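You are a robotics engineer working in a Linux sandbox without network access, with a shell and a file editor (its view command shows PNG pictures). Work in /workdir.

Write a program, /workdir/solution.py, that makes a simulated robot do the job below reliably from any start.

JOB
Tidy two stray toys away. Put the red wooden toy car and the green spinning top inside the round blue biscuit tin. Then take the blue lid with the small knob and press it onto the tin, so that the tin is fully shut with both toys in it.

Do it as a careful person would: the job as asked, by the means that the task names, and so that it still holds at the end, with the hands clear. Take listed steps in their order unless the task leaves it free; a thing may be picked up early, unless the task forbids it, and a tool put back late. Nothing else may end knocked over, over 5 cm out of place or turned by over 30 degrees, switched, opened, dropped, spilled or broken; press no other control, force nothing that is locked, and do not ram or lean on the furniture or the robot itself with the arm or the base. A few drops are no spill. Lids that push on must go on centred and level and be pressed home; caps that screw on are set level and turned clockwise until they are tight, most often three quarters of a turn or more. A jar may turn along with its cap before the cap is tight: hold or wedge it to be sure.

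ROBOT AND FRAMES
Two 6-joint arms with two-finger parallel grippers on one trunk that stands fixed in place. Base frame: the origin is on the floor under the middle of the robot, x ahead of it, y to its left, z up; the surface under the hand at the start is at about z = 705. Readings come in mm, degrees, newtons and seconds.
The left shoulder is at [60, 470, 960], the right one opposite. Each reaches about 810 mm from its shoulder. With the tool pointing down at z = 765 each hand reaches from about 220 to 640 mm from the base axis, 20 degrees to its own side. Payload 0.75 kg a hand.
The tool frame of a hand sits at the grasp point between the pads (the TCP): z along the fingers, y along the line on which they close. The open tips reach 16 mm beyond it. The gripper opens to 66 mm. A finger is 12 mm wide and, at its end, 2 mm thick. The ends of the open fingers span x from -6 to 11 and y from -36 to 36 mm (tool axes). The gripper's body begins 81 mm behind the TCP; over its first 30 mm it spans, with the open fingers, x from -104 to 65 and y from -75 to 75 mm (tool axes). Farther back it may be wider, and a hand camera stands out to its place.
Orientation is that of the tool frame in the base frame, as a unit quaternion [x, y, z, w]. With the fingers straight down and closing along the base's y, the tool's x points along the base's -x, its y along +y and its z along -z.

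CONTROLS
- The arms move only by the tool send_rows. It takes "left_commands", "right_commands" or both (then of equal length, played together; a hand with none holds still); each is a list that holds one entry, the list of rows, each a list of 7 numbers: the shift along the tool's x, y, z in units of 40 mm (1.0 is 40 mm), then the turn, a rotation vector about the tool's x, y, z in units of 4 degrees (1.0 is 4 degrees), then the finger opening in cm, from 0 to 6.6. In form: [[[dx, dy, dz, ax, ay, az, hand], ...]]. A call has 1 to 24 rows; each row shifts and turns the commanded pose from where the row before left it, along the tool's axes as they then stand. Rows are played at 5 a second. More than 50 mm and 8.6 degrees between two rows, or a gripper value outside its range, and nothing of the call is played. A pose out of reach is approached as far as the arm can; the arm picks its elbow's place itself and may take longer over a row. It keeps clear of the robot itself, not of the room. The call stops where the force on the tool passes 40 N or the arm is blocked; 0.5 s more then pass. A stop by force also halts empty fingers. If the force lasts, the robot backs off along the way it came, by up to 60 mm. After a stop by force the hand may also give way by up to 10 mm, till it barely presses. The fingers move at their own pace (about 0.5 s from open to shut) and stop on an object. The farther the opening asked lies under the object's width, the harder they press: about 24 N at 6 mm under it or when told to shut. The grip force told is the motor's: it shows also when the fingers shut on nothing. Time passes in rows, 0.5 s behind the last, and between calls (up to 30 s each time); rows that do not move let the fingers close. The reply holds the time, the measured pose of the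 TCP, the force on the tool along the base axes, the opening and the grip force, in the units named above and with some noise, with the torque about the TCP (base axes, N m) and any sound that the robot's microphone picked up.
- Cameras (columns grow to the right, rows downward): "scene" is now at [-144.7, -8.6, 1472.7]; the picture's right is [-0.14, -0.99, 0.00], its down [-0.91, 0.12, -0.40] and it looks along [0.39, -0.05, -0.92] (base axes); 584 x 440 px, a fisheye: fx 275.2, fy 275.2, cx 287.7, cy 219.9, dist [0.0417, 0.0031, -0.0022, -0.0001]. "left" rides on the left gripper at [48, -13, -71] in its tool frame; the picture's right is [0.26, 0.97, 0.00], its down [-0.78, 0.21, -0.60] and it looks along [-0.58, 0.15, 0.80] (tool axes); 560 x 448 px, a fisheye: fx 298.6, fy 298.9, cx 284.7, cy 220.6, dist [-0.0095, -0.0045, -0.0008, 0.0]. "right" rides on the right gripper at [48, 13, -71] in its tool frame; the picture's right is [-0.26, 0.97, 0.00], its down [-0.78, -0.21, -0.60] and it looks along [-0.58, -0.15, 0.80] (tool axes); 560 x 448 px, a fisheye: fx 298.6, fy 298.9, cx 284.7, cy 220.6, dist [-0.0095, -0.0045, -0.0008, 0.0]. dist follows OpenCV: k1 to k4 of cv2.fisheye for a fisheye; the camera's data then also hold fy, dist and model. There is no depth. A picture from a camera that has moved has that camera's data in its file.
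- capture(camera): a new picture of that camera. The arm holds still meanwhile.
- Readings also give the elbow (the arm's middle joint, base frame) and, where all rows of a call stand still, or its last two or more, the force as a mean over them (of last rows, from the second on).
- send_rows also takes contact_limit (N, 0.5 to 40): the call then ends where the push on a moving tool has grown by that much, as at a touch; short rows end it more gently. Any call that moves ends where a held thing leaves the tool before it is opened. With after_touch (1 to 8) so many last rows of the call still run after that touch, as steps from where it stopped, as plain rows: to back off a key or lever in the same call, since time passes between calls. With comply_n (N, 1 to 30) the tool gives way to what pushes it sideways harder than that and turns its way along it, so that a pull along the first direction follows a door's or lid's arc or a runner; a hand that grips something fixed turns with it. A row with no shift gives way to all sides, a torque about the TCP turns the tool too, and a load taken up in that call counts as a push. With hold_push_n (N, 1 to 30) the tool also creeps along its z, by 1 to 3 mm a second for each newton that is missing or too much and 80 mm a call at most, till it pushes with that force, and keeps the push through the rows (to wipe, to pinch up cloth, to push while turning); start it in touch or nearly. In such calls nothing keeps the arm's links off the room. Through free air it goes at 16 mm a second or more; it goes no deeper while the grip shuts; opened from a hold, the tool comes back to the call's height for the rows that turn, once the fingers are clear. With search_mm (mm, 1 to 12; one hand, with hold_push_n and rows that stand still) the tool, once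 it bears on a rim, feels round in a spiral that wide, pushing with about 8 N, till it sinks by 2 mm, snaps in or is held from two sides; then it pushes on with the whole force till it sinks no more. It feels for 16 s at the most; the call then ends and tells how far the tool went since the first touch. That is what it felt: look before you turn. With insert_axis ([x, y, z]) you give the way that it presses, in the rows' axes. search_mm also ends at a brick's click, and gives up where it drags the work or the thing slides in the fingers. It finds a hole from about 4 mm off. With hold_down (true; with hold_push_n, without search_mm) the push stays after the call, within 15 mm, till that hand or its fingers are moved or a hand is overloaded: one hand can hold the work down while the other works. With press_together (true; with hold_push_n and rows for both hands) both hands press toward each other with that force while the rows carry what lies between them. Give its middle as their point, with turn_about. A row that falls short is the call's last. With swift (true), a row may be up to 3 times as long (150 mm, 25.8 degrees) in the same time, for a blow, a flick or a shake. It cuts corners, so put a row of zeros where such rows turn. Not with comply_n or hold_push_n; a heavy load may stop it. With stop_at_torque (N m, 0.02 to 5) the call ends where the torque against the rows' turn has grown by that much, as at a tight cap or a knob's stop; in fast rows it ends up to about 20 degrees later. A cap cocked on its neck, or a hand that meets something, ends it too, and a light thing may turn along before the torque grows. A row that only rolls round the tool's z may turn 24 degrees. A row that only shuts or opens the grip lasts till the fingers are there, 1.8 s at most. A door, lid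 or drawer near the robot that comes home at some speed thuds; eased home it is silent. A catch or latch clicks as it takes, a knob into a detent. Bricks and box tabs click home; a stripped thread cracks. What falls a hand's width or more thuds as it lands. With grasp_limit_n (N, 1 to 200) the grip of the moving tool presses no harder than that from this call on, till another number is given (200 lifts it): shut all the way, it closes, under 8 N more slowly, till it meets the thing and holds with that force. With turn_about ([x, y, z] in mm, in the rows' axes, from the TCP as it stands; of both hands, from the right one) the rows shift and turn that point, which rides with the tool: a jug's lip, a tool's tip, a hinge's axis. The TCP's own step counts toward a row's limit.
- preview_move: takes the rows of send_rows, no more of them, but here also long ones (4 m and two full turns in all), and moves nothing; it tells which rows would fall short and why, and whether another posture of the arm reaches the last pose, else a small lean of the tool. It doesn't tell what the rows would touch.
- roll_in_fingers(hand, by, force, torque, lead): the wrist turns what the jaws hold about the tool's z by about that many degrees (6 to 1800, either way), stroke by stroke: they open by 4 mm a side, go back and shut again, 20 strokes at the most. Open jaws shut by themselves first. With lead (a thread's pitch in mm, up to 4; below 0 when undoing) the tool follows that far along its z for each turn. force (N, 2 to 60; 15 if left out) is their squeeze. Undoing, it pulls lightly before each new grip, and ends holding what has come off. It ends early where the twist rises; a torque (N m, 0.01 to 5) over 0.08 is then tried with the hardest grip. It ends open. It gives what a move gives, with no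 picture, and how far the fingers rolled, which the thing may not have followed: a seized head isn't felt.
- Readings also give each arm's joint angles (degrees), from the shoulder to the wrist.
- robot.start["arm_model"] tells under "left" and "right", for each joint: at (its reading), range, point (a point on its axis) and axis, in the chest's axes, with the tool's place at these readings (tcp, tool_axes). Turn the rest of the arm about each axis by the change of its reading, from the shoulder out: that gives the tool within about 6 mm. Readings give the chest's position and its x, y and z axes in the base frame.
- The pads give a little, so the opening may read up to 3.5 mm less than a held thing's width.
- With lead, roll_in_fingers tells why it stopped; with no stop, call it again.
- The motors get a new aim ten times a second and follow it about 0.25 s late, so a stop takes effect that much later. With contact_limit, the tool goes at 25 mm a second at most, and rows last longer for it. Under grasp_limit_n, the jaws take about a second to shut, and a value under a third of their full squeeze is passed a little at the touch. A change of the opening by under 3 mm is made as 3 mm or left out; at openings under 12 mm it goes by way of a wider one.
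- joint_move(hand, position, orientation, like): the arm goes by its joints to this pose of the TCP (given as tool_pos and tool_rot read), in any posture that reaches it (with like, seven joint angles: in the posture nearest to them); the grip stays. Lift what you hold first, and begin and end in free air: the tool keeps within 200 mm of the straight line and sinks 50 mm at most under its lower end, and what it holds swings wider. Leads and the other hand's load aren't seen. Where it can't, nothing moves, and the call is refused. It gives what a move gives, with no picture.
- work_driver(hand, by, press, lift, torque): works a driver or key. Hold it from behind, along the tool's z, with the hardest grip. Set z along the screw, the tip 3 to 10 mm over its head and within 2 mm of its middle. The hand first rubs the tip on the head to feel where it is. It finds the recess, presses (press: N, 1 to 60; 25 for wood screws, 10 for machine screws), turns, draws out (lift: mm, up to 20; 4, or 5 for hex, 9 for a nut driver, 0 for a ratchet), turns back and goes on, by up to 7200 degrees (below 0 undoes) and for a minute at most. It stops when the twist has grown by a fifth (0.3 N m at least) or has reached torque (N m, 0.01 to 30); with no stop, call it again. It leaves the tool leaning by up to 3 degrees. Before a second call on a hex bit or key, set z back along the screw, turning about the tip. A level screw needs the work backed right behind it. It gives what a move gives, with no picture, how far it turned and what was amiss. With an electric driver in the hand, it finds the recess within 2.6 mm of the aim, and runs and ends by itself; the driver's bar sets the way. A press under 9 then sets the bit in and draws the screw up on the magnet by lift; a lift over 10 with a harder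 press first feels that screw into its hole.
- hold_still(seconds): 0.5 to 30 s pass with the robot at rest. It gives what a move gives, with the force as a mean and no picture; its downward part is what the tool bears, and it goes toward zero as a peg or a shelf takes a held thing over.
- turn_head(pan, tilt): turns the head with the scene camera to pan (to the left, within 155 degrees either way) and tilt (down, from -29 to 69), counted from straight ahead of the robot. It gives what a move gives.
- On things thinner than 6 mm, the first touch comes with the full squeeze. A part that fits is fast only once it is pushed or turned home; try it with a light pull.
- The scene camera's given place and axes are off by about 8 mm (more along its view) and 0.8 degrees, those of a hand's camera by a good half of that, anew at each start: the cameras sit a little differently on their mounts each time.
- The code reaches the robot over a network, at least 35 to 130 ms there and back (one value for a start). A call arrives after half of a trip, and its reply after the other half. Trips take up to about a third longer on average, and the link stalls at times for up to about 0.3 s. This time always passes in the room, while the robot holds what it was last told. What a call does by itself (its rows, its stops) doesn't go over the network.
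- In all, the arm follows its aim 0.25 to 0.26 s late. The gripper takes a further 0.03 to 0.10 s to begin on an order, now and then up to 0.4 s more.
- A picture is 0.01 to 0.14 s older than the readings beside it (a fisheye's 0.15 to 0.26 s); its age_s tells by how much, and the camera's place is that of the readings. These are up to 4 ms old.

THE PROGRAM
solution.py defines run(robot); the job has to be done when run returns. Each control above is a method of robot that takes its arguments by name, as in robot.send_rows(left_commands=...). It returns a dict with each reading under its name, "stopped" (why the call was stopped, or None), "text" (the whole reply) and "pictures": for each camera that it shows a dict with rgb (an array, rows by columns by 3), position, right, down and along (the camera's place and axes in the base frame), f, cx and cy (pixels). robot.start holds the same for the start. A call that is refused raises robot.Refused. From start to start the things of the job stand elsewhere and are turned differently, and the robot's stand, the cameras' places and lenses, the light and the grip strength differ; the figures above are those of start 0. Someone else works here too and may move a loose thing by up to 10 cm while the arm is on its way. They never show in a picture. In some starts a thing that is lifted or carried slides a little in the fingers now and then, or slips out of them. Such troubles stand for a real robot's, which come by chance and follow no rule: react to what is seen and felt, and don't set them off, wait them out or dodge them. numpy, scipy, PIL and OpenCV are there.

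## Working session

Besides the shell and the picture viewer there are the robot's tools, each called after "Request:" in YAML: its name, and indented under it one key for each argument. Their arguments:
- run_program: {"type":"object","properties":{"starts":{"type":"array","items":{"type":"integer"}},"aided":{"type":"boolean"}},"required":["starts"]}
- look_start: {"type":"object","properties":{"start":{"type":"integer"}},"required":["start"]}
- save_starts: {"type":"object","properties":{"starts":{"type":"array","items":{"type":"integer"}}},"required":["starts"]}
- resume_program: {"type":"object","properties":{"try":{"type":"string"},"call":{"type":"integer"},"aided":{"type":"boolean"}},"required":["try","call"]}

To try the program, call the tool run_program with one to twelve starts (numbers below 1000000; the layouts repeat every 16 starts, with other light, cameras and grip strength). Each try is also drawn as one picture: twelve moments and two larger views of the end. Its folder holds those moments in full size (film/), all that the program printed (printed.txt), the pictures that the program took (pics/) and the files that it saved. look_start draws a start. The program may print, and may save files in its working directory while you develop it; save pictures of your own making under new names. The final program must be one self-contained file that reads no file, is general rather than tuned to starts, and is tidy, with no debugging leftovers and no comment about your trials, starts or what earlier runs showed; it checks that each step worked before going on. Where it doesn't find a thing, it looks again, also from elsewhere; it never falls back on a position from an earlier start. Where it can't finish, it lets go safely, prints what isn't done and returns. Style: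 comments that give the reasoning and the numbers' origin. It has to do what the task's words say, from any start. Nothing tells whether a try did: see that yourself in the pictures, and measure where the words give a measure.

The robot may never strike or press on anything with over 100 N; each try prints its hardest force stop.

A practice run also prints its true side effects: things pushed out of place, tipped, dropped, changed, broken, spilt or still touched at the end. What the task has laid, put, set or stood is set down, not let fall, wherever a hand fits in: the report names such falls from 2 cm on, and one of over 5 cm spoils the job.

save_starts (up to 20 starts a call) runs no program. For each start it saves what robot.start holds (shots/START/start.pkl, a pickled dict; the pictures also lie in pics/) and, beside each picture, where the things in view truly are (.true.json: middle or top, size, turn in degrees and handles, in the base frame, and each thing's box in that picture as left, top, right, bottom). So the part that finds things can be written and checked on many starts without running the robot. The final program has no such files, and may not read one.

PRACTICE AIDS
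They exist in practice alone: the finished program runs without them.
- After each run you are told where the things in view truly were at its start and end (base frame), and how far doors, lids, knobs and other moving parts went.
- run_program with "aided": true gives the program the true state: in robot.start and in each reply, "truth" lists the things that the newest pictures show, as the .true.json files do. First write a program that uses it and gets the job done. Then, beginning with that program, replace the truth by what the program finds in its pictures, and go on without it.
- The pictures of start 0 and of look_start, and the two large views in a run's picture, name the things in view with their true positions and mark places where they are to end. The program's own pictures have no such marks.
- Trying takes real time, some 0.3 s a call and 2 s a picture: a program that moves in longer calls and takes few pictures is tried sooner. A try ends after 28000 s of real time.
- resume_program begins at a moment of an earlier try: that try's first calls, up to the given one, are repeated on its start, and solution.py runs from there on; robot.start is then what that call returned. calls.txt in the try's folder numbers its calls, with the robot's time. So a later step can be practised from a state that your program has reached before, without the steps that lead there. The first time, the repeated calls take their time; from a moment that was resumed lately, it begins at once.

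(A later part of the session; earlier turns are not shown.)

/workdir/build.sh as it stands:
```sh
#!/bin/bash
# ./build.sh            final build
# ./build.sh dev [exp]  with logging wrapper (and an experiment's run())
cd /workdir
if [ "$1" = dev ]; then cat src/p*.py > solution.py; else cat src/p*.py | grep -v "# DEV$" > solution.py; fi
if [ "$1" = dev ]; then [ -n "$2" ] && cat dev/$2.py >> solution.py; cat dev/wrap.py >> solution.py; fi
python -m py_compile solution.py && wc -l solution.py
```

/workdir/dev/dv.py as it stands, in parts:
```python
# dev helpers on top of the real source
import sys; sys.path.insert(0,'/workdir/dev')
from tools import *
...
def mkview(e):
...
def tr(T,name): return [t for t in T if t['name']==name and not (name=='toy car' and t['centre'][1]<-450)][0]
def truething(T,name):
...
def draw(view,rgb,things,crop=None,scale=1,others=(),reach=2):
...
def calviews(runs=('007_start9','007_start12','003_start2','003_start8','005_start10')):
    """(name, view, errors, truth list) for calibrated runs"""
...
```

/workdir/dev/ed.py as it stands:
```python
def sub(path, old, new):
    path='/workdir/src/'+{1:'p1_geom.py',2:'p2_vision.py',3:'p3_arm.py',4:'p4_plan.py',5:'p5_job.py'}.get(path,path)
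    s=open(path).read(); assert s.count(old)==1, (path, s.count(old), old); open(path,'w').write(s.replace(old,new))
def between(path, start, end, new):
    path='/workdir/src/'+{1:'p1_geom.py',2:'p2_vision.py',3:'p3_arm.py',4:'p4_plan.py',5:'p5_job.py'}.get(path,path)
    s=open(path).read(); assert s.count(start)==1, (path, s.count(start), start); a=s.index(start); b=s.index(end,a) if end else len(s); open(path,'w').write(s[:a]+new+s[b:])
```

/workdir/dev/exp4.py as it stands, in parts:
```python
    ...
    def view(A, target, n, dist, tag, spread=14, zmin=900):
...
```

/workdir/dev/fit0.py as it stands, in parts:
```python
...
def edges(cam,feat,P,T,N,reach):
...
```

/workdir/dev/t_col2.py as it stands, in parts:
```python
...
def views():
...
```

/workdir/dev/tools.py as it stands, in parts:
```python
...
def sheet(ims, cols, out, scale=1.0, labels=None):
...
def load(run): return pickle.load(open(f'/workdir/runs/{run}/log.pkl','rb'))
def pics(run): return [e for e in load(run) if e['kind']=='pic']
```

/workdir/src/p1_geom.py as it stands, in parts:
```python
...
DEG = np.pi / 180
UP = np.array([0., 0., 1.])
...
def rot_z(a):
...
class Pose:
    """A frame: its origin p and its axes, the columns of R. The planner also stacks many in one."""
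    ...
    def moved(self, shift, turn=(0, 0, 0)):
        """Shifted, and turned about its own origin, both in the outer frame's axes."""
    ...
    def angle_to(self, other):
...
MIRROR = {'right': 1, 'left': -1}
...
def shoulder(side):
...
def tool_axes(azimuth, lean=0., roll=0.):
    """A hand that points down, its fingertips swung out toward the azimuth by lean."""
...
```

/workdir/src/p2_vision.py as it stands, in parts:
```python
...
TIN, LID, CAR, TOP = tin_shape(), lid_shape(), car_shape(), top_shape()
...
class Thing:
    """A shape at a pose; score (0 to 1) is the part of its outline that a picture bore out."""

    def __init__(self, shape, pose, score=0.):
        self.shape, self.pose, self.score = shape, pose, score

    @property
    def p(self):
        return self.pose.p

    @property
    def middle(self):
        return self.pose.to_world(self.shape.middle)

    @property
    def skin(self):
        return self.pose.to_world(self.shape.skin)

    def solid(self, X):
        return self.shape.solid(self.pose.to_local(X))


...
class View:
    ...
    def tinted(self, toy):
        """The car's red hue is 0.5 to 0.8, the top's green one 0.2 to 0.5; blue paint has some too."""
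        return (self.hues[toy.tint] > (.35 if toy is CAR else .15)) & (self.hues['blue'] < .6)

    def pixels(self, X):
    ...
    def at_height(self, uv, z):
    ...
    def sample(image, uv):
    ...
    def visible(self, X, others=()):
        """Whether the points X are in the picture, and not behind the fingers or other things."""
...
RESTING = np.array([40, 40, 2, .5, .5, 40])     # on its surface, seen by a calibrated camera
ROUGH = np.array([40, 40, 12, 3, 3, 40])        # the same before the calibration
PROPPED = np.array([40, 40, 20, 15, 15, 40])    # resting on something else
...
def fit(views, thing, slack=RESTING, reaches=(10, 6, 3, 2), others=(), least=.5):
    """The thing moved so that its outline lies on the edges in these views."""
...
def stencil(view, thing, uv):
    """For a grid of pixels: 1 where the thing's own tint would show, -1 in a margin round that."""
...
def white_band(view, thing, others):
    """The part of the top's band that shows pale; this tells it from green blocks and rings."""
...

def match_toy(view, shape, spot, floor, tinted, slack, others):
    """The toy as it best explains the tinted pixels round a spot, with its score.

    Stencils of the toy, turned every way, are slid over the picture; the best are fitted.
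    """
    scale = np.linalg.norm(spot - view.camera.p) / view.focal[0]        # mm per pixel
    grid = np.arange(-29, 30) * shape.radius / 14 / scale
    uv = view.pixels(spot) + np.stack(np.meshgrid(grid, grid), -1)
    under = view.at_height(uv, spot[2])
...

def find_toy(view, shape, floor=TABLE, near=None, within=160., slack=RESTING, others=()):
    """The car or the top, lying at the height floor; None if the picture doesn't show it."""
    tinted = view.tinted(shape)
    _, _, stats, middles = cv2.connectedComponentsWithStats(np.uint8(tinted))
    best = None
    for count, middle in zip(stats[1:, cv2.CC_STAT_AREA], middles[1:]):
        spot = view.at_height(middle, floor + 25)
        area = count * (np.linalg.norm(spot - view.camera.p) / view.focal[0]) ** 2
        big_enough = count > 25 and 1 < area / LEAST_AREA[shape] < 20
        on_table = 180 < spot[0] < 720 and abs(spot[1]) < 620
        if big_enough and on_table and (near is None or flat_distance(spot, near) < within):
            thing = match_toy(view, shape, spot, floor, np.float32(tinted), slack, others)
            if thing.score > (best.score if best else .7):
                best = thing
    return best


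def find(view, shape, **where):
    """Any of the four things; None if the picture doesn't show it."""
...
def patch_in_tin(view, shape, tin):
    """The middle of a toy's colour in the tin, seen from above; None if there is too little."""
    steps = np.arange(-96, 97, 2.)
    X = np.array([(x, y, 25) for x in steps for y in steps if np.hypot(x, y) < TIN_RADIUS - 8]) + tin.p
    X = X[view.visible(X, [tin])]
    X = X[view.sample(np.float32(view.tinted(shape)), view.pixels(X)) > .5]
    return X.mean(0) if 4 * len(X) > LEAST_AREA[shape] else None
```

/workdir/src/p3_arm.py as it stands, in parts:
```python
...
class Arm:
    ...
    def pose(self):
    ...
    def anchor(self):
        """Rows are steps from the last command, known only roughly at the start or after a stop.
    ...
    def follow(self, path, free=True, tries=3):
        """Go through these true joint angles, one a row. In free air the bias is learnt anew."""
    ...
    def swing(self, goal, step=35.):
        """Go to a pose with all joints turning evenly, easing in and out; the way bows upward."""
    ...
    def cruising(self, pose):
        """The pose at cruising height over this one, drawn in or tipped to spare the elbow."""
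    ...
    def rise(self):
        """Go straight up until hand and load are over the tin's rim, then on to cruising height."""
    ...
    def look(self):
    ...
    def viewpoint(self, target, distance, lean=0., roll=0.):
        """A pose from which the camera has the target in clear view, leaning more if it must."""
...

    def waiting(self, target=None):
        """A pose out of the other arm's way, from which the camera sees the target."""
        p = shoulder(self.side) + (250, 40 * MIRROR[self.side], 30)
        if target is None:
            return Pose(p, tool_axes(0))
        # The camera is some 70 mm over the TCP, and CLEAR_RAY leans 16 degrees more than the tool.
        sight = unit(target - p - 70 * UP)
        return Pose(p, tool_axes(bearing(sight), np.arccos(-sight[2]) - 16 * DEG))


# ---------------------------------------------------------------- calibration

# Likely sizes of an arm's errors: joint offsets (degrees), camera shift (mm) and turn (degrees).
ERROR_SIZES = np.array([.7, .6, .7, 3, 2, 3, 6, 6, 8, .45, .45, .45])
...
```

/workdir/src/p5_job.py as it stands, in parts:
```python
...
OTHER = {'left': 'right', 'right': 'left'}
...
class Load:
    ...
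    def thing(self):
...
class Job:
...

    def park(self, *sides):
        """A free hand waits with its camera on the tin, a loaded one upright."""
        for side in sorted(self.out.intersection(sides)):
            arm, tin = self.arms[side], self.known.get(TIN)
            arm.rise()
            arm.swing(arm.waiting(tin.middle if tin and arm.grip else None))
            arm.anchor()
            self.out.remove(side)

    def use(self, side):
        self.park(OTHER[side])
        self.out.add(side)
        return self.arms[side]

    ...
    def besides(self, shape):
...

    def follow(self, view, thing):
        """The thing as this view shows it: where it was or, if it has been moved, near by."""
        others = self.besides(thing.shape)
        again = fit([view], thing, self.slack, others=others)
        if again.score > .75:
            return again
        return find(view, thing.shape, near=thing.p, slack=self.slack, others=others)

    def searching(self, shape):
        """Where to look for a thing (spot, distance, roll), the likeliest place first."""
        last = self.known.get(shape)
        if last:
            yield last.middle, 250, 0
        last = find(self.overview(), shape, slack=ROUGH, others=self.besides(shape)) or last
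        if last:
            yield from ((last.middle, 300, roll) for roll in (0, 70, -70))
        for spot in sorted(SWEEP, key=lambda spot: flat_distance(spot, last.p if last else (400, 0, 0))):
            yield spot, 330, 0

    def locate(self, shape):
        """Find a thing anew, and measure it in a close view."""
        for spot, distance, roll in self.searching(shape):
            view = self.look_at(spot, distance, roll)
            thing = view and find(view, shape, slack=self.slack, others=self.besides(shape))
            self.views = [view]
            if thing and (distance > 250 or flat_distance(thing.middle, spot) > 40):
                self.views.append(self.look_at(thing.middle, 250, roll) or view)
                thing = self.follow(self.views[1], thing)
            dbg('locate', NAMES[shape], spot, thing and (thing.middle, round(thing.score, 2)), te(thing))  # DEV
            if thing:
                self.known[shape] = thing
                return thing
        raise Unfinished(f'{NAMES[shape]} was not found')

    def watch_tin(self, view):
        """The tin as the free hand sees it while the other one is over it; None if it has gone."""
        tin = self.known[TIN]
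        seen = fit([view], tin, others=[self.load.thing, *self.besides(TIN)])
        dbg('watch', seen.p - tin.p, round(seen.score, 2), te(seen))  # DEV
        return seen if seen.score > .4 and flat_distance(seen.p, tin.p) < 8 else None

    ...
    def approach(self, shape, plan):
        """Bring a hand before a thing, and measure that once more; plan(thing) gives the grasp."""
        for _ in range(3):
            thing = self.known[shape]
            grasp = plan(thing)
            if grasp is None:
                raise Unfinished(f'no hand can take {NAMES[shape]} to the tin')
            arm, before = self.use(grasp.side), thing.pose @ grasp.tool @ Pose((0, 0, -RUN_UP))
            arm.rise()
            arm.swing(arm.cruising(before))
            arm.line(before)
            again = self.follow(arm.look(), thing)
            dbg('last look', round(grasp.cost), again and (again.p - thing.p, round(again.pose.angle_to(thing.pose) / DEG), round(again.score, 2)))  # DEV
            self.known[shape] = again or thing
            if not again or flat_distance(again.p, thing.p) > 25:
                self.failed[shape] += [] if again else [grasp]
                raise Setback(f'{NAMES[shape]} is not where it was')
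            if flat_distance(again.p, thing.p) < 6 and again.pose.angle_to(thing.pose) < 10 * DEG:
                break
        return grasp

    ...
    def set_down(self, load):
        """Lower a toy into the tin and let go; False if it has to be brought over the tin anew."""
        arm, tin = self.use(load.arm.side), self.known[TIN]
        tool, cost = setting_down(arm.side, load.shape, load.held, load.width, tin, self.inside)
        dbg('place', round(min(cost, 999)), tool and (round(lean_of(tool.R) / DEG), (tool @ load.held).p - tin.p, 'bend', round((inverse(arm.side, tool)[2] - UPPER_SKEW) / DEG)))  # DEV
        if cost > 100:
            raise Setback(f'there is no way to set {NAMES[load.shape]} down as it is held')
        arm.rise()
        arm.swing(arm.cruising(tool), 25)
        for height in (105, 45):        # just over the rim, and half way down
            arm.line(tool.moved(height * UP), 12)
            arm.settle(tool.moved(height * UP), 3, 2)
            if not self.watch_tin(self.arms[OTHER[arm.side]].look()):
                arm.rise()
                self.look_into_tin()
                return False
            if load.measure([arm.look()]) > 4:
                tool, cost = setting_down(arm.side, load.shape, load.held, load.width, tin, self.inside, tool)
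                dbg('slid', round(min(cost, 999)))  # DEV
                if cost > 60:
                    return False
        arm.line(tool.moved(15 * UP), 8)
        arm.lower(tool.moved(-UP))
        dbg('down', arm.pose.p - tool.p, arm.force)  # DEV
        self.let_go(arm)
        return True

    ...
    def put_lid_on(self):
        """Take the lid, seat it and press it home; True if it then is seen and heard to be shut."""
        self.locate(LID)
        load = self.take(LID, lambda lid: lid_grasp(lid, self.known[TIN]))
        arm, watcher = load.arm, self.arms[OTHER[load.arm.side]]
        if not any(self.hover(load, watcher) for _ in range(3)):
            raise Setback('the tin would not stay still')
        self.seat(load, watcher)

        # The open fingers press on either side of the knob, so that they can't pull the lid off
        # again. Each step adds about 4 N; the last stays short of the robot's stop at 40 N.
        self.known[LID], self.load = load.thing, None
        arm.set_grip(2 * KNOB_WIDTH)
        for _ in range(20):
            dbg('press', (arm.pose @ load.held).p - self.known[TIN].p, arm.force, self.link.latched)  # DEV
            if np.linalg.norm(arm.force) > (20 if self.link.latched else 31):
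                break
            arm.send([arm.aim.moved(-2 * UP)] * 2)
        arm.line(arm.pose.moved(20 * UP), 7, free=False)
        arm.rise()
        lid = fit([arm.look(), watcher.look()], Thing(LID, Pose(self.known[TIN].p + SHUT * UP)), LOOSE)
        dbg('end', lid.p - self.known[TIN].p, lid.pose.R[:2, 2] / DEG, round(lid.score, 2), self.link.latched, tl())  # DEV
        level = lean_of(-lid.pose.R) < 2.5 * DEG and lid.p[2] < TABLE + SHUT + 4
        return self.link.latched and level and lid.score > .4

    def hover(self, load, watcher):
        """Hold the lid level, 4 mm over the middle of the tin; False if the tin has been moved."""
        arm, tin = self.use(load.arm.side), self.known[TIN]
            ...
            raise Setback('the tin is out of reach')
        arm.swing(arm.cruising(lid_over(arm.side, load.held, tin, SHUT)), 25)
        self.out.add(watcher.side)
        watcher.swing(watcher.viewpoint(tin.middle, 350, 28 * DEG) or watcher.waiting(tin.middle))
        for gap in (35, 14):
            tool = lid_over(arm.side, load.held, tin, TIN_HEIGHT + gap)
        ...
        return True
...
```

```bash
cd /workdir/dev; cat > /tmp/e1.py <<'E'
import sys; sys.path.insert(0,'/workdir/dev')
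from ed import *
between(2,"def match_toy(view","def find_toy(", '''def window(view, shape, spot):
    """A grid of pixels round a spot, twice as wide as a toy there."""
    scale = np.linalg.norm(spot - view.camera.p) / view.focal[0]        # mm per pixel
    grid = np.arange(-29, 30) * shape.radius / 14 / scale
    return view.pixels(spot) + np.stack(np.meshgrid(grid, grid), -1)


def fit_toy(view, toy, slack, others):
    """As fit, but scored mostly by how it covers the patch of its colour: gloss hides many edges."""
    wide = max(2, round(6 * view.focal[0] / np.linalg.norm(toy.middle - view.camera.p)))    # 6 mm
    toy = fit([view], toy, slack, (wide, wide, max(2, wide // 2), max(2, wide // 4), 2), others)
    uv = window(view, toy.shape, toy.middle)
    kernel = stencil(view, toy, uv)
    kernel[kernel != 0] *= view.visible(view.at_height(uv[kernel != 0], toy.middle[2]), others) + 1e-3
    patch = view.sample(view.tinted(toy.shape), uv) > .5
    glare = (view.sample(view.light, uv) > .8) & (view.sample(view.hues['blue'], uv) > .15) & ~patch
    hit, missed = (kernel > .5) & patch, np.where(patch, kernel < -.5, kernel > .5)
    overlap = hit.sum() / max(hit.sum() + missed.sum() - .6 * (missed & glare).sum(),
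                              .6 * (kernel > 0).sum(), 1)
    toy.score = (2 * overlap + toy.score) / 3
    return toy


def match_toy(view, shape, spot, floor, slack, others):
    """The toy as it best explains the tinted pixels round a spot, with its score.

    Stencils of the toy, turned every way, are slid over the picture; the best are fitted.
    """
    uv = window(view, shape, spot)
    under = view.at_height(uv, spot[2]).reshape(-1, 3)
    patch = view.sample(view.tinted(shape), uv) > .5
    image = np.float32((2 * patch - 1) * view.visible(under, others).reshape(patch.shape))
    best = Thing(shape, Pose())
    for rest in shape.rests:
        guesses = [Thing(shape, Pose(floor * UP, rot_z(yaw * DEG)) @ rest) for yaw in range(0, 360, 30)]
        for toy in guesses:
            toy.pose.p[:2] += (spot - toy.middle)[:2]
            kernel = stencil(view, toy, uv[11:-11, 11:-11])
            merit = cv2.filter2D(image, -1, kernel / abs(kernel).sum(), borderType=cv2.BORDER_CONSTANT)
            toy.pose.p += under[merit.argmax()] - spot
            toy.score = merit.max()
        for toy in sorted(guesses, key=lambda guess: -guess.score)[:4]:
            if toy.score < .4:
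                break
            toy = fit_toy(view, toy, slack, others)
            toy.score -= .03 * (rest is not shape.rests[0])
            if shape is TOP:
                toy.score *= .6 + .4 * min(1, 1.5 * white_band(view, toy, others))
            best = max(best, toy, key=lambda t: t.score)
        if best.score > .85:
            break
    return best


''')
sub(2,"""    tinted = view.tinted(shape)
    _, _, stats, middles = cv2.connectedComponentsWithStats(np.uint8(tinted))""","""    _, _, stats, middles = cv2.connectedComponentsWithStats(view.tinted(shape))""")
sub(2,"match_toy(view, shape, spot, floor, np.float32(tinted), slack, others)","match_toy(view, shape, spot, floor, slack, others)")
sub(2,"        return (self.hues[toy.tint] > (.35 if toy is CAR else .15)) & (self.hues['blue'] < .6)","        least = .35 if toy is CAR else .15\n        return np.uint8((self.hues[toy.tint] > least) & (self.hues['blue'] < .6))")
sub(2,"view.sample(np.float32(view.tinted(shape)), view.pixels(X))","view.sample(view.tinted(shape), view.pixels(X))")
sub(2,"""    kernel[kernel != 0] *= view.visible(view.at_height(uv[kernel != 0], toy.middle[2]), others) + 1e-3
    patch = view.sample(view.tinted(toy.shape), uv) > .5
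    glare = (view.sample(view.light, uv) > .8) & (view.sample(view.hues['blue'], uv) > .15) & ~patch
    hit, missed = (kernel > .5) & patch, np.where(patch, kernel < -.5, kernel > .5)
    overlap = hit.sum() / max(hit.sum() + missed.sum() - .6 * (missed & glare).sum(),
                              .6 * (kernel > 0).sum(), 1)
""","""    uv, inner = uv[kernel != 0], kernel[kernel != 0] > 0
    seen = view.visible(view.at_height(uv, toy.middle[2]), others)
    patch = view.sample(view.tinted(toy.shape), uv) > .5
    glare = (view.sample(view.light, uv) > .8) & (view.sample(view.hues['blue'], uv) > .15) & ~patch
    hit, missed = (seen & inner & patch).sum(), ((seen & (inner != patch)) * (1 - .6 * glare)).sum()
    overlap = hit / max(hit + missed, .6 * inner.sum(), 1)
""")
between(5,"        others = self.besides(thing.shape)\n        again = fit(","    def searching",'''        others, toy = self.besides(thing.shape), thing.shape in (CAR, TOP)
        again = (fit_toy(view, thing, self.slack, others) if toy
                 else fit([view], thing, self.slack, others=others))
        if again.score > (.6 if thing.shape is TOP else .75):       # end-on, the top scores 0.65
            return again
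        return find(view, thing.shape, near=thing.p, slack=self.slack, others=others)

''')
between(3,"    def waiting(self","\n\n# ---------------------------------------------------------------- calibration",'''    @property
    def home(self):
        """A pose out of the other arm's way and out of the scene camera's view of the table."""
        return Pose(shoulder(self.side) + (250, 40 * MIRROR[self.side], 30), tool_axes(0))
''')
between(5,"    def park(self","    def use(",'''    def park(self, *sides):
        for side in sorted(self.out.intersection(sides)):
            arm = self.arms[side]
            arm.rise()
            arm.swing(arm.parked)
            arm.anchor()
            self.out.remove(side)

''')
sub(3,"    def home(self):","    def parked(self):")
sub(5,"    def watch_tin(self, view):",'''    def lookout(self, distance):
        """Bring the free hand to where it sees the tin from its own side, under the loaded hand."""
        arm = self.arms[OTHER[self.load.arm.side]]
        self.out.add(arm.side)
        arm.rise()
        arm.swing(arm.viewpoint(self.known[TIN].middle, distance, 28 * DEG) or arm.pose)
        return arm

    def watch_tin(self, view):''')
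sub(5,"""        arm.swing(arm.cruising(tool), 25)
        for height in (105, 45):""","""        arm.swing(arm.cruising(tool), 25)
        watcher = self.lookout(450)     # 100 mm clear of the loaded hand, however that is turned
        for height in (105, 45):""")
sub(5,"self.watch_tin(self.arms[OTHER[arm.side]].look())","self.watch_tin(watcher.look())")
sub(5,"""        self.out.add(watcher.side)
        watcher.swing(watcher.viewpoint(tin.middle, 350, 28 * DEG) or watcher.waiting(tin.middle))
""","""        watcher = self.lookout(350)
""")
sub(5,"def hover(self, load, watcher):","def hover(self, load):")
sub(5,"self.hover(load, watcher)","self.hover(load)")
E
python /tmp/e1.py; cat > t_last.py <<'E'
from dv import *
import re
ims=[];L=[]
for run,calls in (('014_start5',(80,91,124,181,375,759)),('014_start0',(74,316,388))):
    P=pics(run)
    for e in P:
        if e['call'] in calls:
            v=mkview(e); t=tr(e['truth'],'spinning top'); th=truething(e['truth'],'spinning top')
            th.pose.p[:2]+=(th.p-th.middle)[:2]
            th.pose.p+=(.5,-9,0) if run.endswith('5') else (2,1,0)
            f=fit_toy(v,th,RESTING,()); g=find(v,TOP,near=th.p)
            ims.append(draw(v,v.rgb,[f],(f.middle,110),2)); L.append(f"{run[4:]} {e['call']} {f.score:.2f} {g and round(g.score,2)}"); print(L[-1], f.p-th.p, f.pose.angle_to(th.pose)/DEG, [round(fit_toy(v,Thing(TOP,th.pose.moved((d,d,0))),RESTING,()).score,2) for d in (6,12,20,30,-6,-12,-20,-30)])
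sheet(ims,3,'a.png',labels=L)
E
python t_last.py; cat t_toy.py
```

```text
start5 80 0.85 None [-2.3  1.6  2.1] 2.527673020362958 [np.float64(0.74), np.float64(0.65), np.float64(0.52), np.float64(0.17), np.float64(0.85), np.float64(0.83), np.float64(0.15), np.float64(0.01)]
start5 91 0.85 None [-2.   1.3  2.3] 2.1777620724876257 [np.float64(0.73), np.float64(0.68), np.float64(0.53), np.float64(0.17), np.float64(0.84), np.float64(0.42), np.float64(0.14), np.float64(0.01)]
start5 124 0.86 0.86 [-0.3 -0.4  0.8] 2.407686256818102 [np.float64(0.86), np.float64(0.45), np.float64(0.11), np.float64(0.09), np.float64(0.86), np.float64(0.34), np.float64(0.17), np.float64(0.11)]
start5 181 0.84 None [-2.4  0.8  2. ] 1.5820701501752028 [np.float64(0.72), np.float64(0.59), np.float64(0.44), np.float64(0.18), np.float64(0.82), np.float64(0.85), np.float64(0.18), np.float64(0.07)]
start5 375 0.86 0.87 [0.3 0.5 2.2] 6.720419653897769 [np.float64(0.86), np.float64(0.72), np.float64(0.22), np.float64(0.07), np.float64(0.86), np.float64(0.44), np.float64(0.36), np.float64(0.0)]
start5 759 0.76 None [-5.2  3.4  0.3] 21.435997829791205 [np.float64(0.75), np.float64(0.74), np.float64(0.33), np.float64(0.12), np.float64(0.75), np.float64(0.69), np.float64(0.42), np.float64(0.04)]
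start0 74 0.83 0.82 [-0.8  0.1 -2.2] 2.2541952857062375 [np.float64(0.83), np.float64(0.25), np.float64(0.25), np.float64(0.37), np.float64(0.83), np.float64(0.28), np.float64(0.21), np.float64(0.1)]
start0 316 0.86 None [-0.9  1.   0.5] 8.986648497798274 [np.float64(0.83), np.float64(0.38), np.float64(0.18), np.float64(0.03), np.float64(0.85), np.float64(0.31), np.float64(0.15), np.float64(0.07)]
start0 388 0.88 None [-2.1 -1.2  0. ] 30.649664702508453 [np.float64(0.88), np.float64(0.79), np.float64(0.58), np.float64(0.19), np.float64(0.88), np.float64(0.69), np.float64(0.2), np.float64(0.04)]
from dv import *
import time
name=sys.argv[1]; good=[]; bad=[]; ims=[]; t0=time.time(); err=[]
for n,v,z,T in calviews():
    tin=truething(T,'biscuit tin'); t=truething(T,name)
    vis=v.visible(t.pose.to_world(t.shape.edges[::7,:3]),[tin]).mean(); dist=np.linalg.norm(t.p-v.camera.p)
    f=find(v,t.shape,others=[tin]); d=flat_distance(f.p,t.p) if f else -1
    if f and d<25: good.append(round(f.score,2)); err.append((d,f.pose.angle_to(t.pose)/DEG))
    elif f or (vis>.8 and dist<450): bad.append(f'{n} v{vis:.1f} r{dist:.0f} '+(f'F{d:.0f} s{f.score:.2f}' if f else 'miss')); ims.append(draw(v,v.rgb,[f or t],crop=((f or t).p,40),scale=2))
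print(bad); print(len(good),np.percentile(good,[0,5,25,50]).round(2).tolist(),np.percentile(err,[50,90,100],axis=0).T,round(time.time()-t0))
if ims: sheet(ims[:40],10,'a.png',1,bad)
```

```bash
cd /workdir/dev; cat > /tmp/e2.py <<'E'
import sys; sys.path.insert(0,'/workdir/dev')
from ed import *
between(5,"    def follow(self, view, thing):","    def searching",'''    def follow(self, view, thing, slack):
        """The thing as this view shows it: where it was or, if it has been moved, near by."""
        others = self.besides(thing.shape)
        if thing.shape in (CAR, TOP):
            again = fit_toy(view, thing, slack, others)
        else:
            again = fit([view], thing, slack, others=others)
        if again.score > .72:
            return again
        return find(view, thing.shape, near=thing.p, slack=self.slack, others=others)

''')
sub(5,"self.follow(self.views[1], thing)","self.follow(self.views[1], thing, self.slack)")
sub(5,"self.follow(arm.look(), thing)","self.follow(arm.look(), thing, UNTURNED)")
sub(2,"ROUGH = np.array(","UNTURNED = np.array([40, 40, 2, .5, .5, .5])    # the same, once a good view has shown its turn\nROUGH = np.array(")
sub(2,"# the same before the calibration","# before the calibration")
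E
python /tmp/e2.py; (python t_toy.py "toy car" > /tmp/tc.txt &) ; python t_toy.py "spinning top"; sleep 20; cat /tmp/tc.txt
```

```text
['12r1 v1.0 r433 miss', '12r6 v1.0 r428 miss', '12r7 v1.0 r329 miss']
81 [0.74, 0.8, 0.83, 0.86] [[ 4.8  7.2 10.8]
 [ 2.5  4.3  9.6]] 157
['10r12 v0.0 r707 F682 s0.79']
75 [0.81, 0.87, 0.93, 0.95] [[  3.    4.3  13.5]
 [  0.4   1.2 179.5]] 60
```

```bash
cd /workdir/dev; cat > /tmp/t.py <<'E'
import sys; sys.path.insert(0,'/workdir/dev')
from dv import *
ims=[]
for n,v,z,T in calviews(('005_start10','007_start12')):
    if n in('10r12',):
        tin=truething(T,'biscuit tin'); f=find(v,CAR,others=[tin]); print(f.p,f.pose.R[2]); ims+= [draw(v,v.rgb,[f]),draw(v,v.rgb,[f],crop=(f.p,56),scale=4)]
    if n in('12r1','12r6','12r7'):
        f=truething(T,'spinning top'); ims+= [draw(v,v.rgb,[f],crop=(f.p,56),scale=4)]
sheet(ims,3,'a.png')
E
python /tmp/t.py
```

```text
[ 586.5 -339.2  764.5] [-0.  0. -1.]
```

View /workdir/view/a.png

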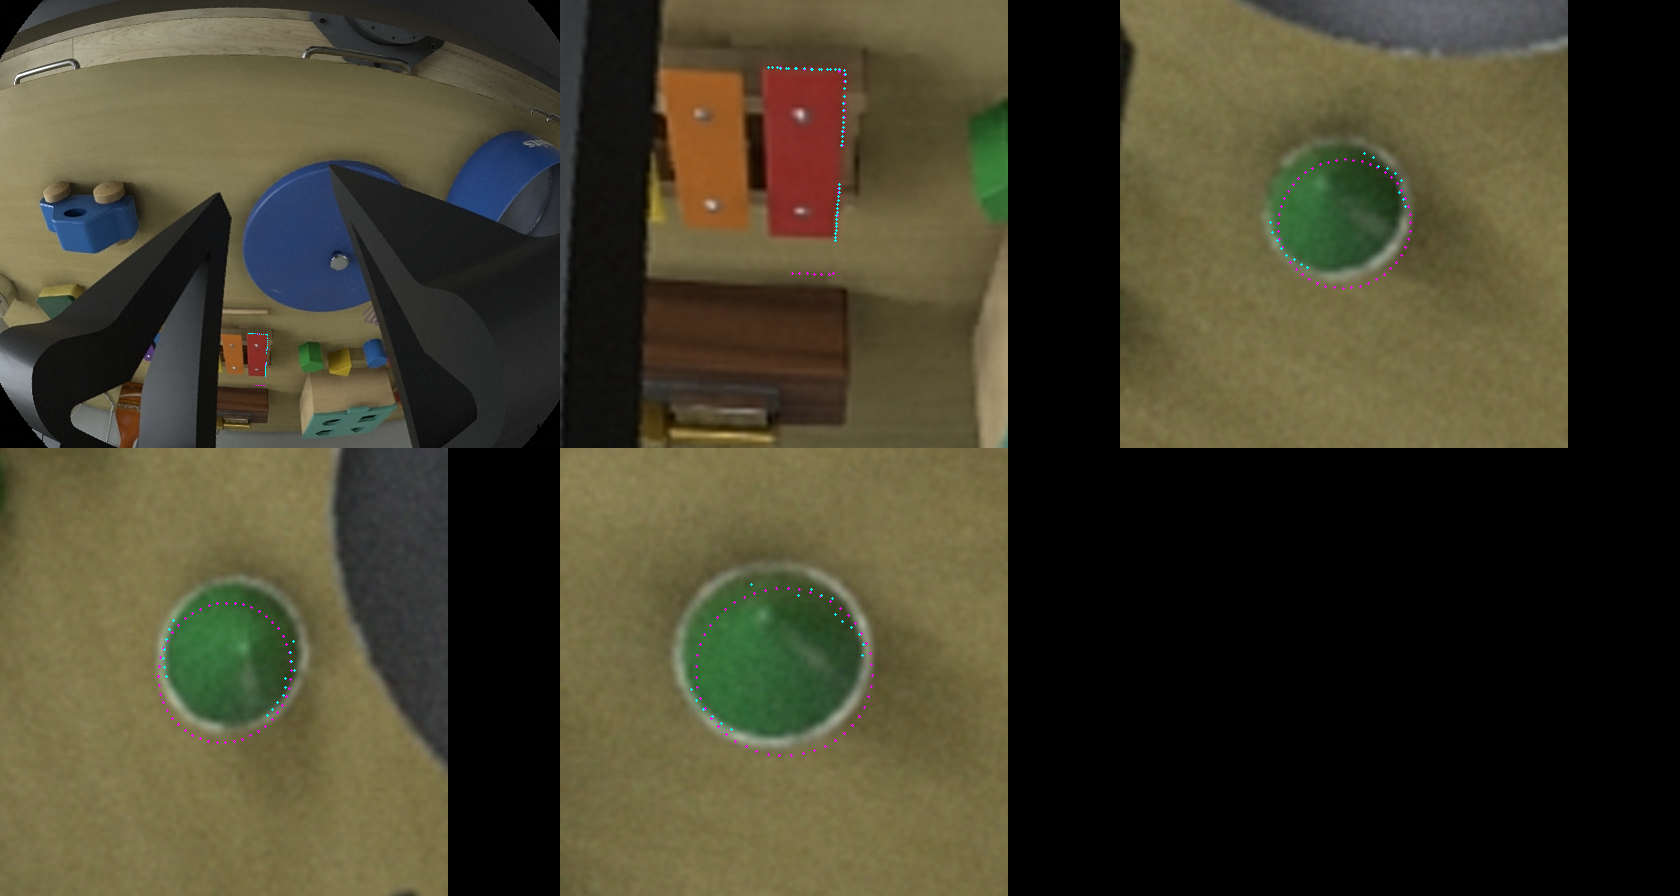

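```bash
cd /workdir; ./build.sh dev
```

```text
1630 solution.py
```

Request:
run_program:
  starts: [5,4,2,0,7,8]
  aided: true

```text
start 5: the program ran to its end; ended at 251 s after 161 calls; force stops 0; side effects: none; picture: runs/015_start5/film.png
truly, at the start (base frame, mm): toy car middle [425.0, 210.0, 736.0], turned -6.0 degrees; biscuit tin middle [335.0, -109.0, 747.0], turned -178.0 degrees; spinning top middle [539.0, -31.0, 728.0], turned 1.0 degrees; lid middle [400.0, -350.0, 722.0], turned -90.0 degrees; rear wheels of the red toy car middle [389.0, 214.0, 721.0], turned to -0.0 degrees (shut 0.0, open 360.0); front wheels of the red toy car middle [461.0, 206.0, 721.0], turned to -0.0 degrees (shut 0.0, open 360.0); blue cylinder block middle [608.0, -243.0, 724.0], turned -73.0 degrees; blue stacking ring middle [585.0, -120.0, 714.0], turned -90.0 degrees; green hexagon block middle [608.0, -349.0, 724.0], turned -39.0 degrees; red cube block middle [630.0, -190.0, 721.0], turned -90.0 degrees; yellow triangle block middle [635.0, -293.0, 724.0], turned -56.0 degrees
truly, at the end (base frame, mm): biscuit tin middle [335.0, -109.0, 747.0], turned -178.0 degrees; rear wheels of the blue toy car middle [360.0, -588.0, 721.0], turned to 0.0 degrees (shut 0.0, open 360.0); toy car middle [360.0, -624.0, 736.0], turned -90.0 degrees; front wheels of the blue toy car middle [360.0, -660.0, 721.0], turned to 0.0 degrees (shut 0.0, open 360.0); glockenspiel mallet middle [512.0, -520.0, 713.0], turned -90.0 degrees; lid middle [335.0, -109.0, 793.0], turned -55.0 degrees; green hexagon block middle [608.0, -349.0, 724.0], turned -39.0 degrees; toy glockenspiel middle [600.0, -520.0, 718.0], turned -90.0 degrees; middle birch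 drawer middle [381.0, -328.0, 591.0], slid to 0.0 (shut 0.0, open 304.0); yellow triangle block middle [635.0, -293.0, 724.0], turned -56.0 degrees; blue cylinder block middle [608.0, -243.0, 724.0], turned -73.0 degrees
truly, parts that move: rear wheels of the red toy car turns from 0 (shut) to 360 (open) degrees: -0 at the start, -23.4 to 0.4 on the way, -23.4 at the end; front wheels of the red toy car turns from 0 (shut) to 360 (open) degrees: -0 at the start, -0.6 to 15 on the way, 15 at the end; top grey drawer slides from 0 (shut) to 296 (open) mm: 0 at the start, 0 to 0 on the way, 0 at the end; rear wheels of the blue toy car turns from 0 (shut) to 360 (open) degrees: 0 at the start, 0 to 0 on the way, 0 at the end; front wheels of the blue toy car turns from 0 (shut) to 360 (open) degrees: 0 at the start, 0 to 0 on the way, 0 at the end; middle birch drawer slides from 0 (shut) to 304 (open) mm: 0 at the start, 0 to 0 on the way, 0 at the end; left birch drawer slides from 0 (shut) to 304 (open) mm: 0 at the start, 0 to 0 on the way, 0 at the end; shape sorter lid turns from 0 (shut) to 115 (open) degrees: -0 at the start, -0 to -0 on the way, -0 at the end
[149] !!  snap
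[157] end [0.4 0.4 71.5] [0.5 -0.2] 0.74 True TRUE [0. 0. 46.] tilt 0

start 4: the program ran to its end; ended at 252 s after 161 calls; force stops 0; side effects: none; picture: runs/015_start4/film.png
truly, at the start (base frame, mm): toy car middle [474.0, 109.0, 736.0], turned -56.0 degrees; biscuit tin middle [382.0, -113.0, 747.0], turned 6.0 degrees; spinning top middle [585.0, -30.0, 728.0], turned 92.0 degrees; rear wheels of the red toy car middle [454.0, 139.0, 721.0], turned to -0.0 degrees (shut 0.0, open 360.0); front wheels of the red toy car middle [494.0, 79.0, 721.0], turned to -0.0 degrees (shut 0.0, open 360.0); lid middle [450.0, -350.0, 722.0], turned -90.0 degrees; rear wheels of the blue toy car middle [410.0, -588.0, 721.0], turned to 0.0 degrees (shut 0.0, open 360.0); left birch drawer middle [431.0, 94.0, 591.0], slid to 0.0 (shut 0.0, open 304.0); green hexagon block middle [658.0, -349.0, 724.0], turned -39.0 degrees; blue cylinder block middle [658.0, -243.0, 724.0], turned -73.0 degrees
truly, at the end (base frame, mm): biscuit tin middle [382.0, -113.0, 747.0], turned 6.0 degrees; rear wheels of the blue toy car middle [410.0, -588.0, 721.0], turned to 0.0 degrees (shut 0.0, open 360.0); toy car middle [410.0, -624.0, 736.0], turned -90.0 degrees; front wheels of the blue toy car middle [410.0, -660.0, 721.0], turned to 0.0 degrees (shut 0.0, open 360.0); lid middle [382.0, -113.0, 793.0], turned -59.0 degrees; glockenspiel mallet middle [562.0, -520.0, 713.0], turned -90.0 degrees; middle birch drawer middle [431.0, -328.0, 591.0], slid to 0.0 (shut 0.0, open 304.0)
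truly, parts that move: rear wheels of the red toy car turns from 0 (shut) to 360 (open) degrees: -0 at the start, -15.6 to -0 on the way, -15.6 at the end; front wheels of the red toy car turns from 0 (shut) to 360 (open) degrees: -0 at the start, -6.2 to 19 on the way, 19 at the end; rear wheels of the blue toy car turns from 0 (shut) to 360 (open) degrees: 0 at the start, 0 to 0 on the way, 0 at the end; left birch drawer slides from 0 (shut) to 304 (open) mm: 0 at the start, 0 to 0 on the way, 0 at the end; front wheels of the blue toy car turns from 0 (shut) to 360 (open) degrees: 0 at the start, 0 to 0 on the way, 0 at the end; middle birch drawer slides from 0 (shut) to 304 (open) mm: 0 at the start, 0 to 0 on the way, 0 at the end; shape sorter lid turns from 0 (shut) to 115 (open) degrees: -0 at the start, -0 to -0 on the way, -0 at the end; top grey drawer slides from 0 (shut) to 296 (open) mm: 0 at the start, 0 to 0 on the way, 0 at the end
[150] !!  snap
[157] end [1. 1.3 72.2] [1.3 -0.4] 0.76 True TRUE [0. 0. 46.] tilt 0

start 2: the program ran to its end; ended at 259 s after 163 calls; force stops 0; side effects: none; picture: runs/015_start2/film.png
truly, at the start (base frame, mm): toy car middle [419.0, 165.0, 736.0], turned 120.0 degrees; biscuit tin middle [361.0, -60.0, 747.0], turned -89.0 degrees; spinning top middle [521.0, -5.0, 728.0], turned 141.0 degrees; rear wheels of the red toy car middle [437.0, 134.0, 721.0], turned to 0.0 degrees (shut 0.0, open 360.0); front wheels of the red toy car middle [401.0, 196.0, 721.0], turned to 0.0 degrees (shut 0.0, open 360.0); lid middle [450.0, -300.0, 722.0], turned -90.0 degrees; left birch drawer middle [431.0, 144.0, 591.0], slid to 0.0 (shut 0.0, open 304.0); blue cylinder block middle [658.0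, -193.0, 724.0], turned -73.0 degrees; blue stacking ring middle [635.0, -70.0, 714.0], turned -90.0 degrees; green hexagon block middle [658.0, -299.0, 724.0], turned -39.0 degrees; yellow triangle block middle [685.0, -243.0, 724.0], turned -56.0 degrees; red cube block middle [680.0, -140.0, 721.0], turned -90.0 degrees; middle birch drawer middle [431.0, -278.0, 591.0], slid to 0.0 (shut 0.0, open 304.0)
truly, at the end (base frame, mm): biscuit tin middle [362.0, -60.0, 747.0], turned -89.0 degrees; rear wheels of the blue toy car middle [410.0, -538.0, 721.0], turned to 0.0 degrees (shut 0.0, open 360.0); toy car middle [410.0, -574.0, 736.0], turned -90.0 degrees; front wheels of the blue toy car middle [410.0, -610.0, 721.0], turned to 0.0 degrees (shut 0.0, open 360.0); glockenspiel mallet middle [562.0, -470.0, 713.0], turned -90.0 degrees; lid middle [362.0, -60.0, 794.0], turned -59.0 degrees; toy glockenspiel middle [650.0, -470.0, 718.0], turned -90.0 degrees; middle birch drawer middle [431.0, -278.0, 591.0], slid to 0.0 (shut 0.0, open 304.0)
truly, parts that move: rear wheels of the red toy car turns from 0 (shut) to 360 (open) degrees: 0 at the start, -0.9 to 1.2 on the way, -0.9 at the end; front wheels of the red toy car turns from 0 (shut) to 360 (open) degrees: 0 at the start, -0.3 to 22.2 on the way, 22.2 at the end; left birch drawer slides from 0 (shut) to 304 (open) mm: 0 at the start, 0 to 0 on the way, 0 at the end; middle birch drawer slides from 0 (shut) to 304 (open) mm: 0 at the start, 0 to 0 on the way, 0 at the end; rear wheels of the blue toy car turns from 0 (shut) to 360 (open) degrees: 0 at the start, 0 to 0 on the way, 0 at the end; front wheels of the blue toy car turns from 0 (shut) to 360 (open) degrees: 0 at the start, 0 to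 0 on the way, 0 at the end; shape sorter lid turns from 0 (shut) to 115 (open) degrees: -0 at the start, -0 to -0 on the way, -0 at the end
[145] !!  snap
[159] end [1. -0.5 72.9] [0.4 -0.4] 0.72 True TRUE [0. 0. 47.] tilt 0

start 0: the program ran to its end; ended at 257 s after 152 calls; force stops 0; side effects: none; picture: runs/015_start0/film.png
truly, at the start (base frame, mm): toy car middle [428.0, 160.0, 736.0], turned -3.0 degrees; biscuit tin middle [297.0, -135.0, 747.0], turned 88.0 degrees; spinning top middle [469.0, -43.0, 728.0], turned -75.0 degrees; lid middle [400.0, -350.0, 722.0], turned -90.0 degrees; rear wheels of the red toy car middle [392.0, 162.0, 721.0], turned to -0.0 degrees (shut 0.0, open 360.0); front wheels of the red toy car middle [464.0, 158.0, 721.0], turned to -0.0 degrees (shut 0.0, open 360.0); green hexagon block middle [608.0, -349.0, 724.0], turned -39.0 degrees; yellow triangle block middle [635.0, -293.0, 724.0], turned -56.0 degrees; blue cylinder block middle [608.0, -243.0, 724.0], turned -73.0 degrees; glockenspiel mallet middle [512.0, -520.0, 713.0], turned -90.0 degrees; toy glockenspiel middle [600.0, -520.0, 718.0], turned -90.0 degrees; blue stacking ring middle [585.0, -120.0, 714.0], turned -90.0 degrees; red cube block middle [630.0, -190.0, 721.0], turned -90.0 degrees; rear wheels of the blue toy car middle [360.0, -588.0, 721.0], turned to 0.0 degrees (shut 0.0, open 360.0); shape sorter lid middle [763.0, -265.0, 794.0], turned to -0.0 degrees (shut 0.0, open 115.0); toy car middle [360.0, -624.0, 736.0], turned -90.0 degrees
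truly, at the end (base frame, mm): biscuit tin middle [297.0, -135.0, 747.0], turned 88.0 degrees; rear wheels of the blue toy car middle [360.0, -588.0, 721.0], turned to 0.0 degrees (shut 0.0, open 360.0); toy car middle [360.0, -624.0, 736.0], turned -90.0 degrees; front wheels of the blue toy car middle [360.0, -660.0, 721.0], turned to 0.0 degrees (shut 0.0, open 360.0); lid middle [297.0, -135.0, 793.0], turned -54.0 degrees; glockenspiel mallet middle [512.0, -520.0, 713.0], turned -90.0 degrees; toy glockenspiel middle [600.0, -520.0, 718.0], turned -90.0 degrees; green hexagon block middle [608.0, -349.0, 724.0], turned -39.0 degrees; middle birch drawer middle [381.0, -328.0, 591.0], slid to 0.0 (shut 0.0, open 304.0); yellow triangle block middle [635.0, -293.0, 724.0], turned -56.0 degrees; blue cylinder block middle [608.0, -243.0, 724.0], turned -73.0 degrees
truly, parts that move: rear wheels of the red toy car turns from 0 (shut) to 360 (open) degrees: -0 at the start, -36.1 to 2.9 on the way, -36.1 at the end; front wheels of the red toy car turns from 0 (shut) to 360 (open) degrees: -0 at the start, -2.1 to 5 on the way, 4.8 at the end; rear wheels of the blue toy car turns from 0 (shut) to 360 (open) degrees: 0 at the start, 0 to 0 on the way, 0 at the end; shape sorter lid turns from 0 (shut) to 115 (open) degrees: -0 at the start, -0 to -0 on the way, -0 at the end; front wheels of the blue toy car turns from 0 (shut) to 360 (open) degrees: 0 at the start, 0 to 0 on the way, 0 at the end; middle birch drawer slides from 0 (shut) to 304 (open) mm: 0 at the start, 0 to 0 on the way, 0 at the end; top grey drawer slides from 0 (shut) to 296 (open) mm: 0 at the start, 0 to 0 on the way, 0 at the end; left birch drawer slides from 0 (shut) to 304 (open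) mm: 0 at the start, 0 to 0 on the way, 0 at the end
[135] !!  snap
[148] end [-0.3 -0.1 71.9] [-0.1 0.] 0.77 True TRUE [0. 0. 46.] tilt 0

start 7: the program ran to its end; ended at 253 s after 153 calls; force stops 0; side effects: none; picture: runs/015_start7/film.png
truly, at the start (base frame, mm): toy car middle [345.0, 195.0, 736.0], turned 136.0 degrees; biscuit tin middle [315.0, -78.0, 747.0], turned -1.0 degrees; spinning top middle [468.0, 24.0, 728.0], turned -98.0 degrees; rear wheels of the red toy car middle [371.0, 170.0, 721.0], turned to 0.0 degrees (shut 0.0, open 360.0); front wheels of the red toy car middle [319.0, 220.0, 721.0], turned to 0.0 degrees (shut 0.0, open 360.0); lid middle [400.0, -300.0, 722.0], turned -90.0 degrees
truly, at the end (base frame, mm): biscuit tin middle [316.0, -78.0, 747.0], turned -1.0 degrees; rear wheels of the blue toy car middle [360.0, -538.0, 721.0], turned to 0.0 degrees (shut 0.0, open 360.0); toy car middle [360.0, -574.0, 736.0], turned -90.0 degrees; front wheels of the blue toy car middle [360.0, -610.0, 721.0], turned to 0.0 degrees (shut 0.0, open 360.0); glockenspiel mallet middle [512.0, -470.0, 713.0], turned -90.0 degrees; toy glockenspiel middle [600.0, -470.0, 718.0], turned -90.0 degrees; lid middle [316.0, -78.0, 794.0], turned -59.0 degrees; green hexagon block middle [608.0, -299.0, 724.0], turned -39.0 degrees; sponge middle [535.0, -685.0, 721.0]; middle birch drawer middle [381.0, -278.0, 591.0], slid to 0.0 (shut 0.0, open 304.0)
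truly, parts that move: rear wheels of the red toy car turns from 0 (shut) to 360 (open) degrees: 0 at the start, -0.3 to 10.1 on the way, 2.9 at the end; front wheels of the red toy car turns from 0 (shut) to 360 (open) degrees: 0 at the start, -1.8 to 6.6 on the way, 3.7 at the end; rear wheels of the blue toy car turns from 0 (shut) to 360 (open) degrees: 0 at the start, 0 to 0 on the way, 0 at the end; front wheels of the blue toy car turns from 0 (shut) to 360 (open) degrees: 0 at the start, 0 to 0 on the way, 0 at the end; middle birch drawer slides from 0 (shut) to 304 (open) mm: 0 at the start, 0 to 0 on the way, 0 at the end; left birch drawer slides from 0 (shut) to 304 (open) mm: 0 at the start, 0 to 0 on the way, 0 at the end; shape sorter lid turns from 0 (shut) to 115 (open) degrees: -0 at the start, -0 to -0 on the way, -0 at the end
[138] !!  snap
[149] end [0.6 -0.1 72.4] [0.1 -0.] 0.8 True TRUE [0. 0. 47.] tilt 0

start 8: the program ran to its end; ended at 257 s after 167 calls; force stops 0; side effects: none; picture: runs/015_start8/film.png
truly, at the start (base frame, mm): toy car middle [362.0, 228.0, 736.0], turned -120.0 degrees; biscuit tin middle [381.0, -5.0, 747.0], turned 91.0 degrees; spinning top middle [524.0, 37.0, 728.0], turned -98.0 degrees; front wheels of the red toy car middle [344.0, 197.0, 721.0], turned to 0.0 degrees (shut 0.0, open 360.0); rear wheels of the red toy car middle [380.0, 259.0, 721.0], turned to 0.0 degrees (shut 0.0, open 360.0); left birch drawer middle [431.0, 194.0, 591.0], slid to 0.0 (shut 0.0, open 304.0); blue stacking ring middle [635.0, -20.0, 714.0], turned -90.0 degrees; lid middle [450.0, -250.0, 722.0], turned -90.0 degrees
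truly, at the end (base frame, mm): biscuit tin middle [381.0, -5.0, 747.0], turned 91.0 degrees; toy car middle [410.0, -524.0, 736.0], turned -90.0 degrees; rear wheels of the blue toy car middle [410.0, -488.0, 721.0], turned to 0.0 degrees (shut 0.0, open 360.0); front wheels of the blue toy car middle [410.0, -560.0, 721.0], turned to 0.0 degrees (shut 0.0, open 360.0); glockenspiel mallet middle [562.0, -420.0, 713.0], turned -90.0 degrees; sponge middle [585.0, -635.0, 721.0]; toy glockenspiel middle [650.0, -420.0, 718.0], turned -90.0 degrees
truly, parts that move: front wheels of the red toy car turns from 0 (shut) to 360 (open) degrees: 0 at the start, 0 to 2.8 on the way, 2.8 at the end; rear wheels of the red toy car turns from 0 (shut) to 360 (open) degrees: 0 at the start, -0.3 to 1.8 on the way, -0.3 at the end; left birch drawer slides from 0 (shut) to 304 (open) mm: 0 at the start, 0 to 0 on the way, 0 at the end; rear wheels of the blue toy car turns from 0 (shut) to 360 (open) degrees: 0 at the start, 0 to 0 on the way, 0 at the end; front wheels of the blue toy car turns from 0 (shut) to 360 (open) degrees: 0 at the start, 0 to 0 on the way, 0 at the end; middle birch drawer slides from 0 (shut) to 304 (open) mm: 0 at the start, 0 to 0 on the way, 0 at the end; shape sorter lid turns from 0 (shut) to 115 (open) degrees: -0 at the start, -0 to -0 on the way, -0 at the end
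[149] !!  snap
[163] end [-0.4 1.2 70.6] [-0.3 0.6] 0.79 True TRUE [1. 1. 45.] tilt 0
```

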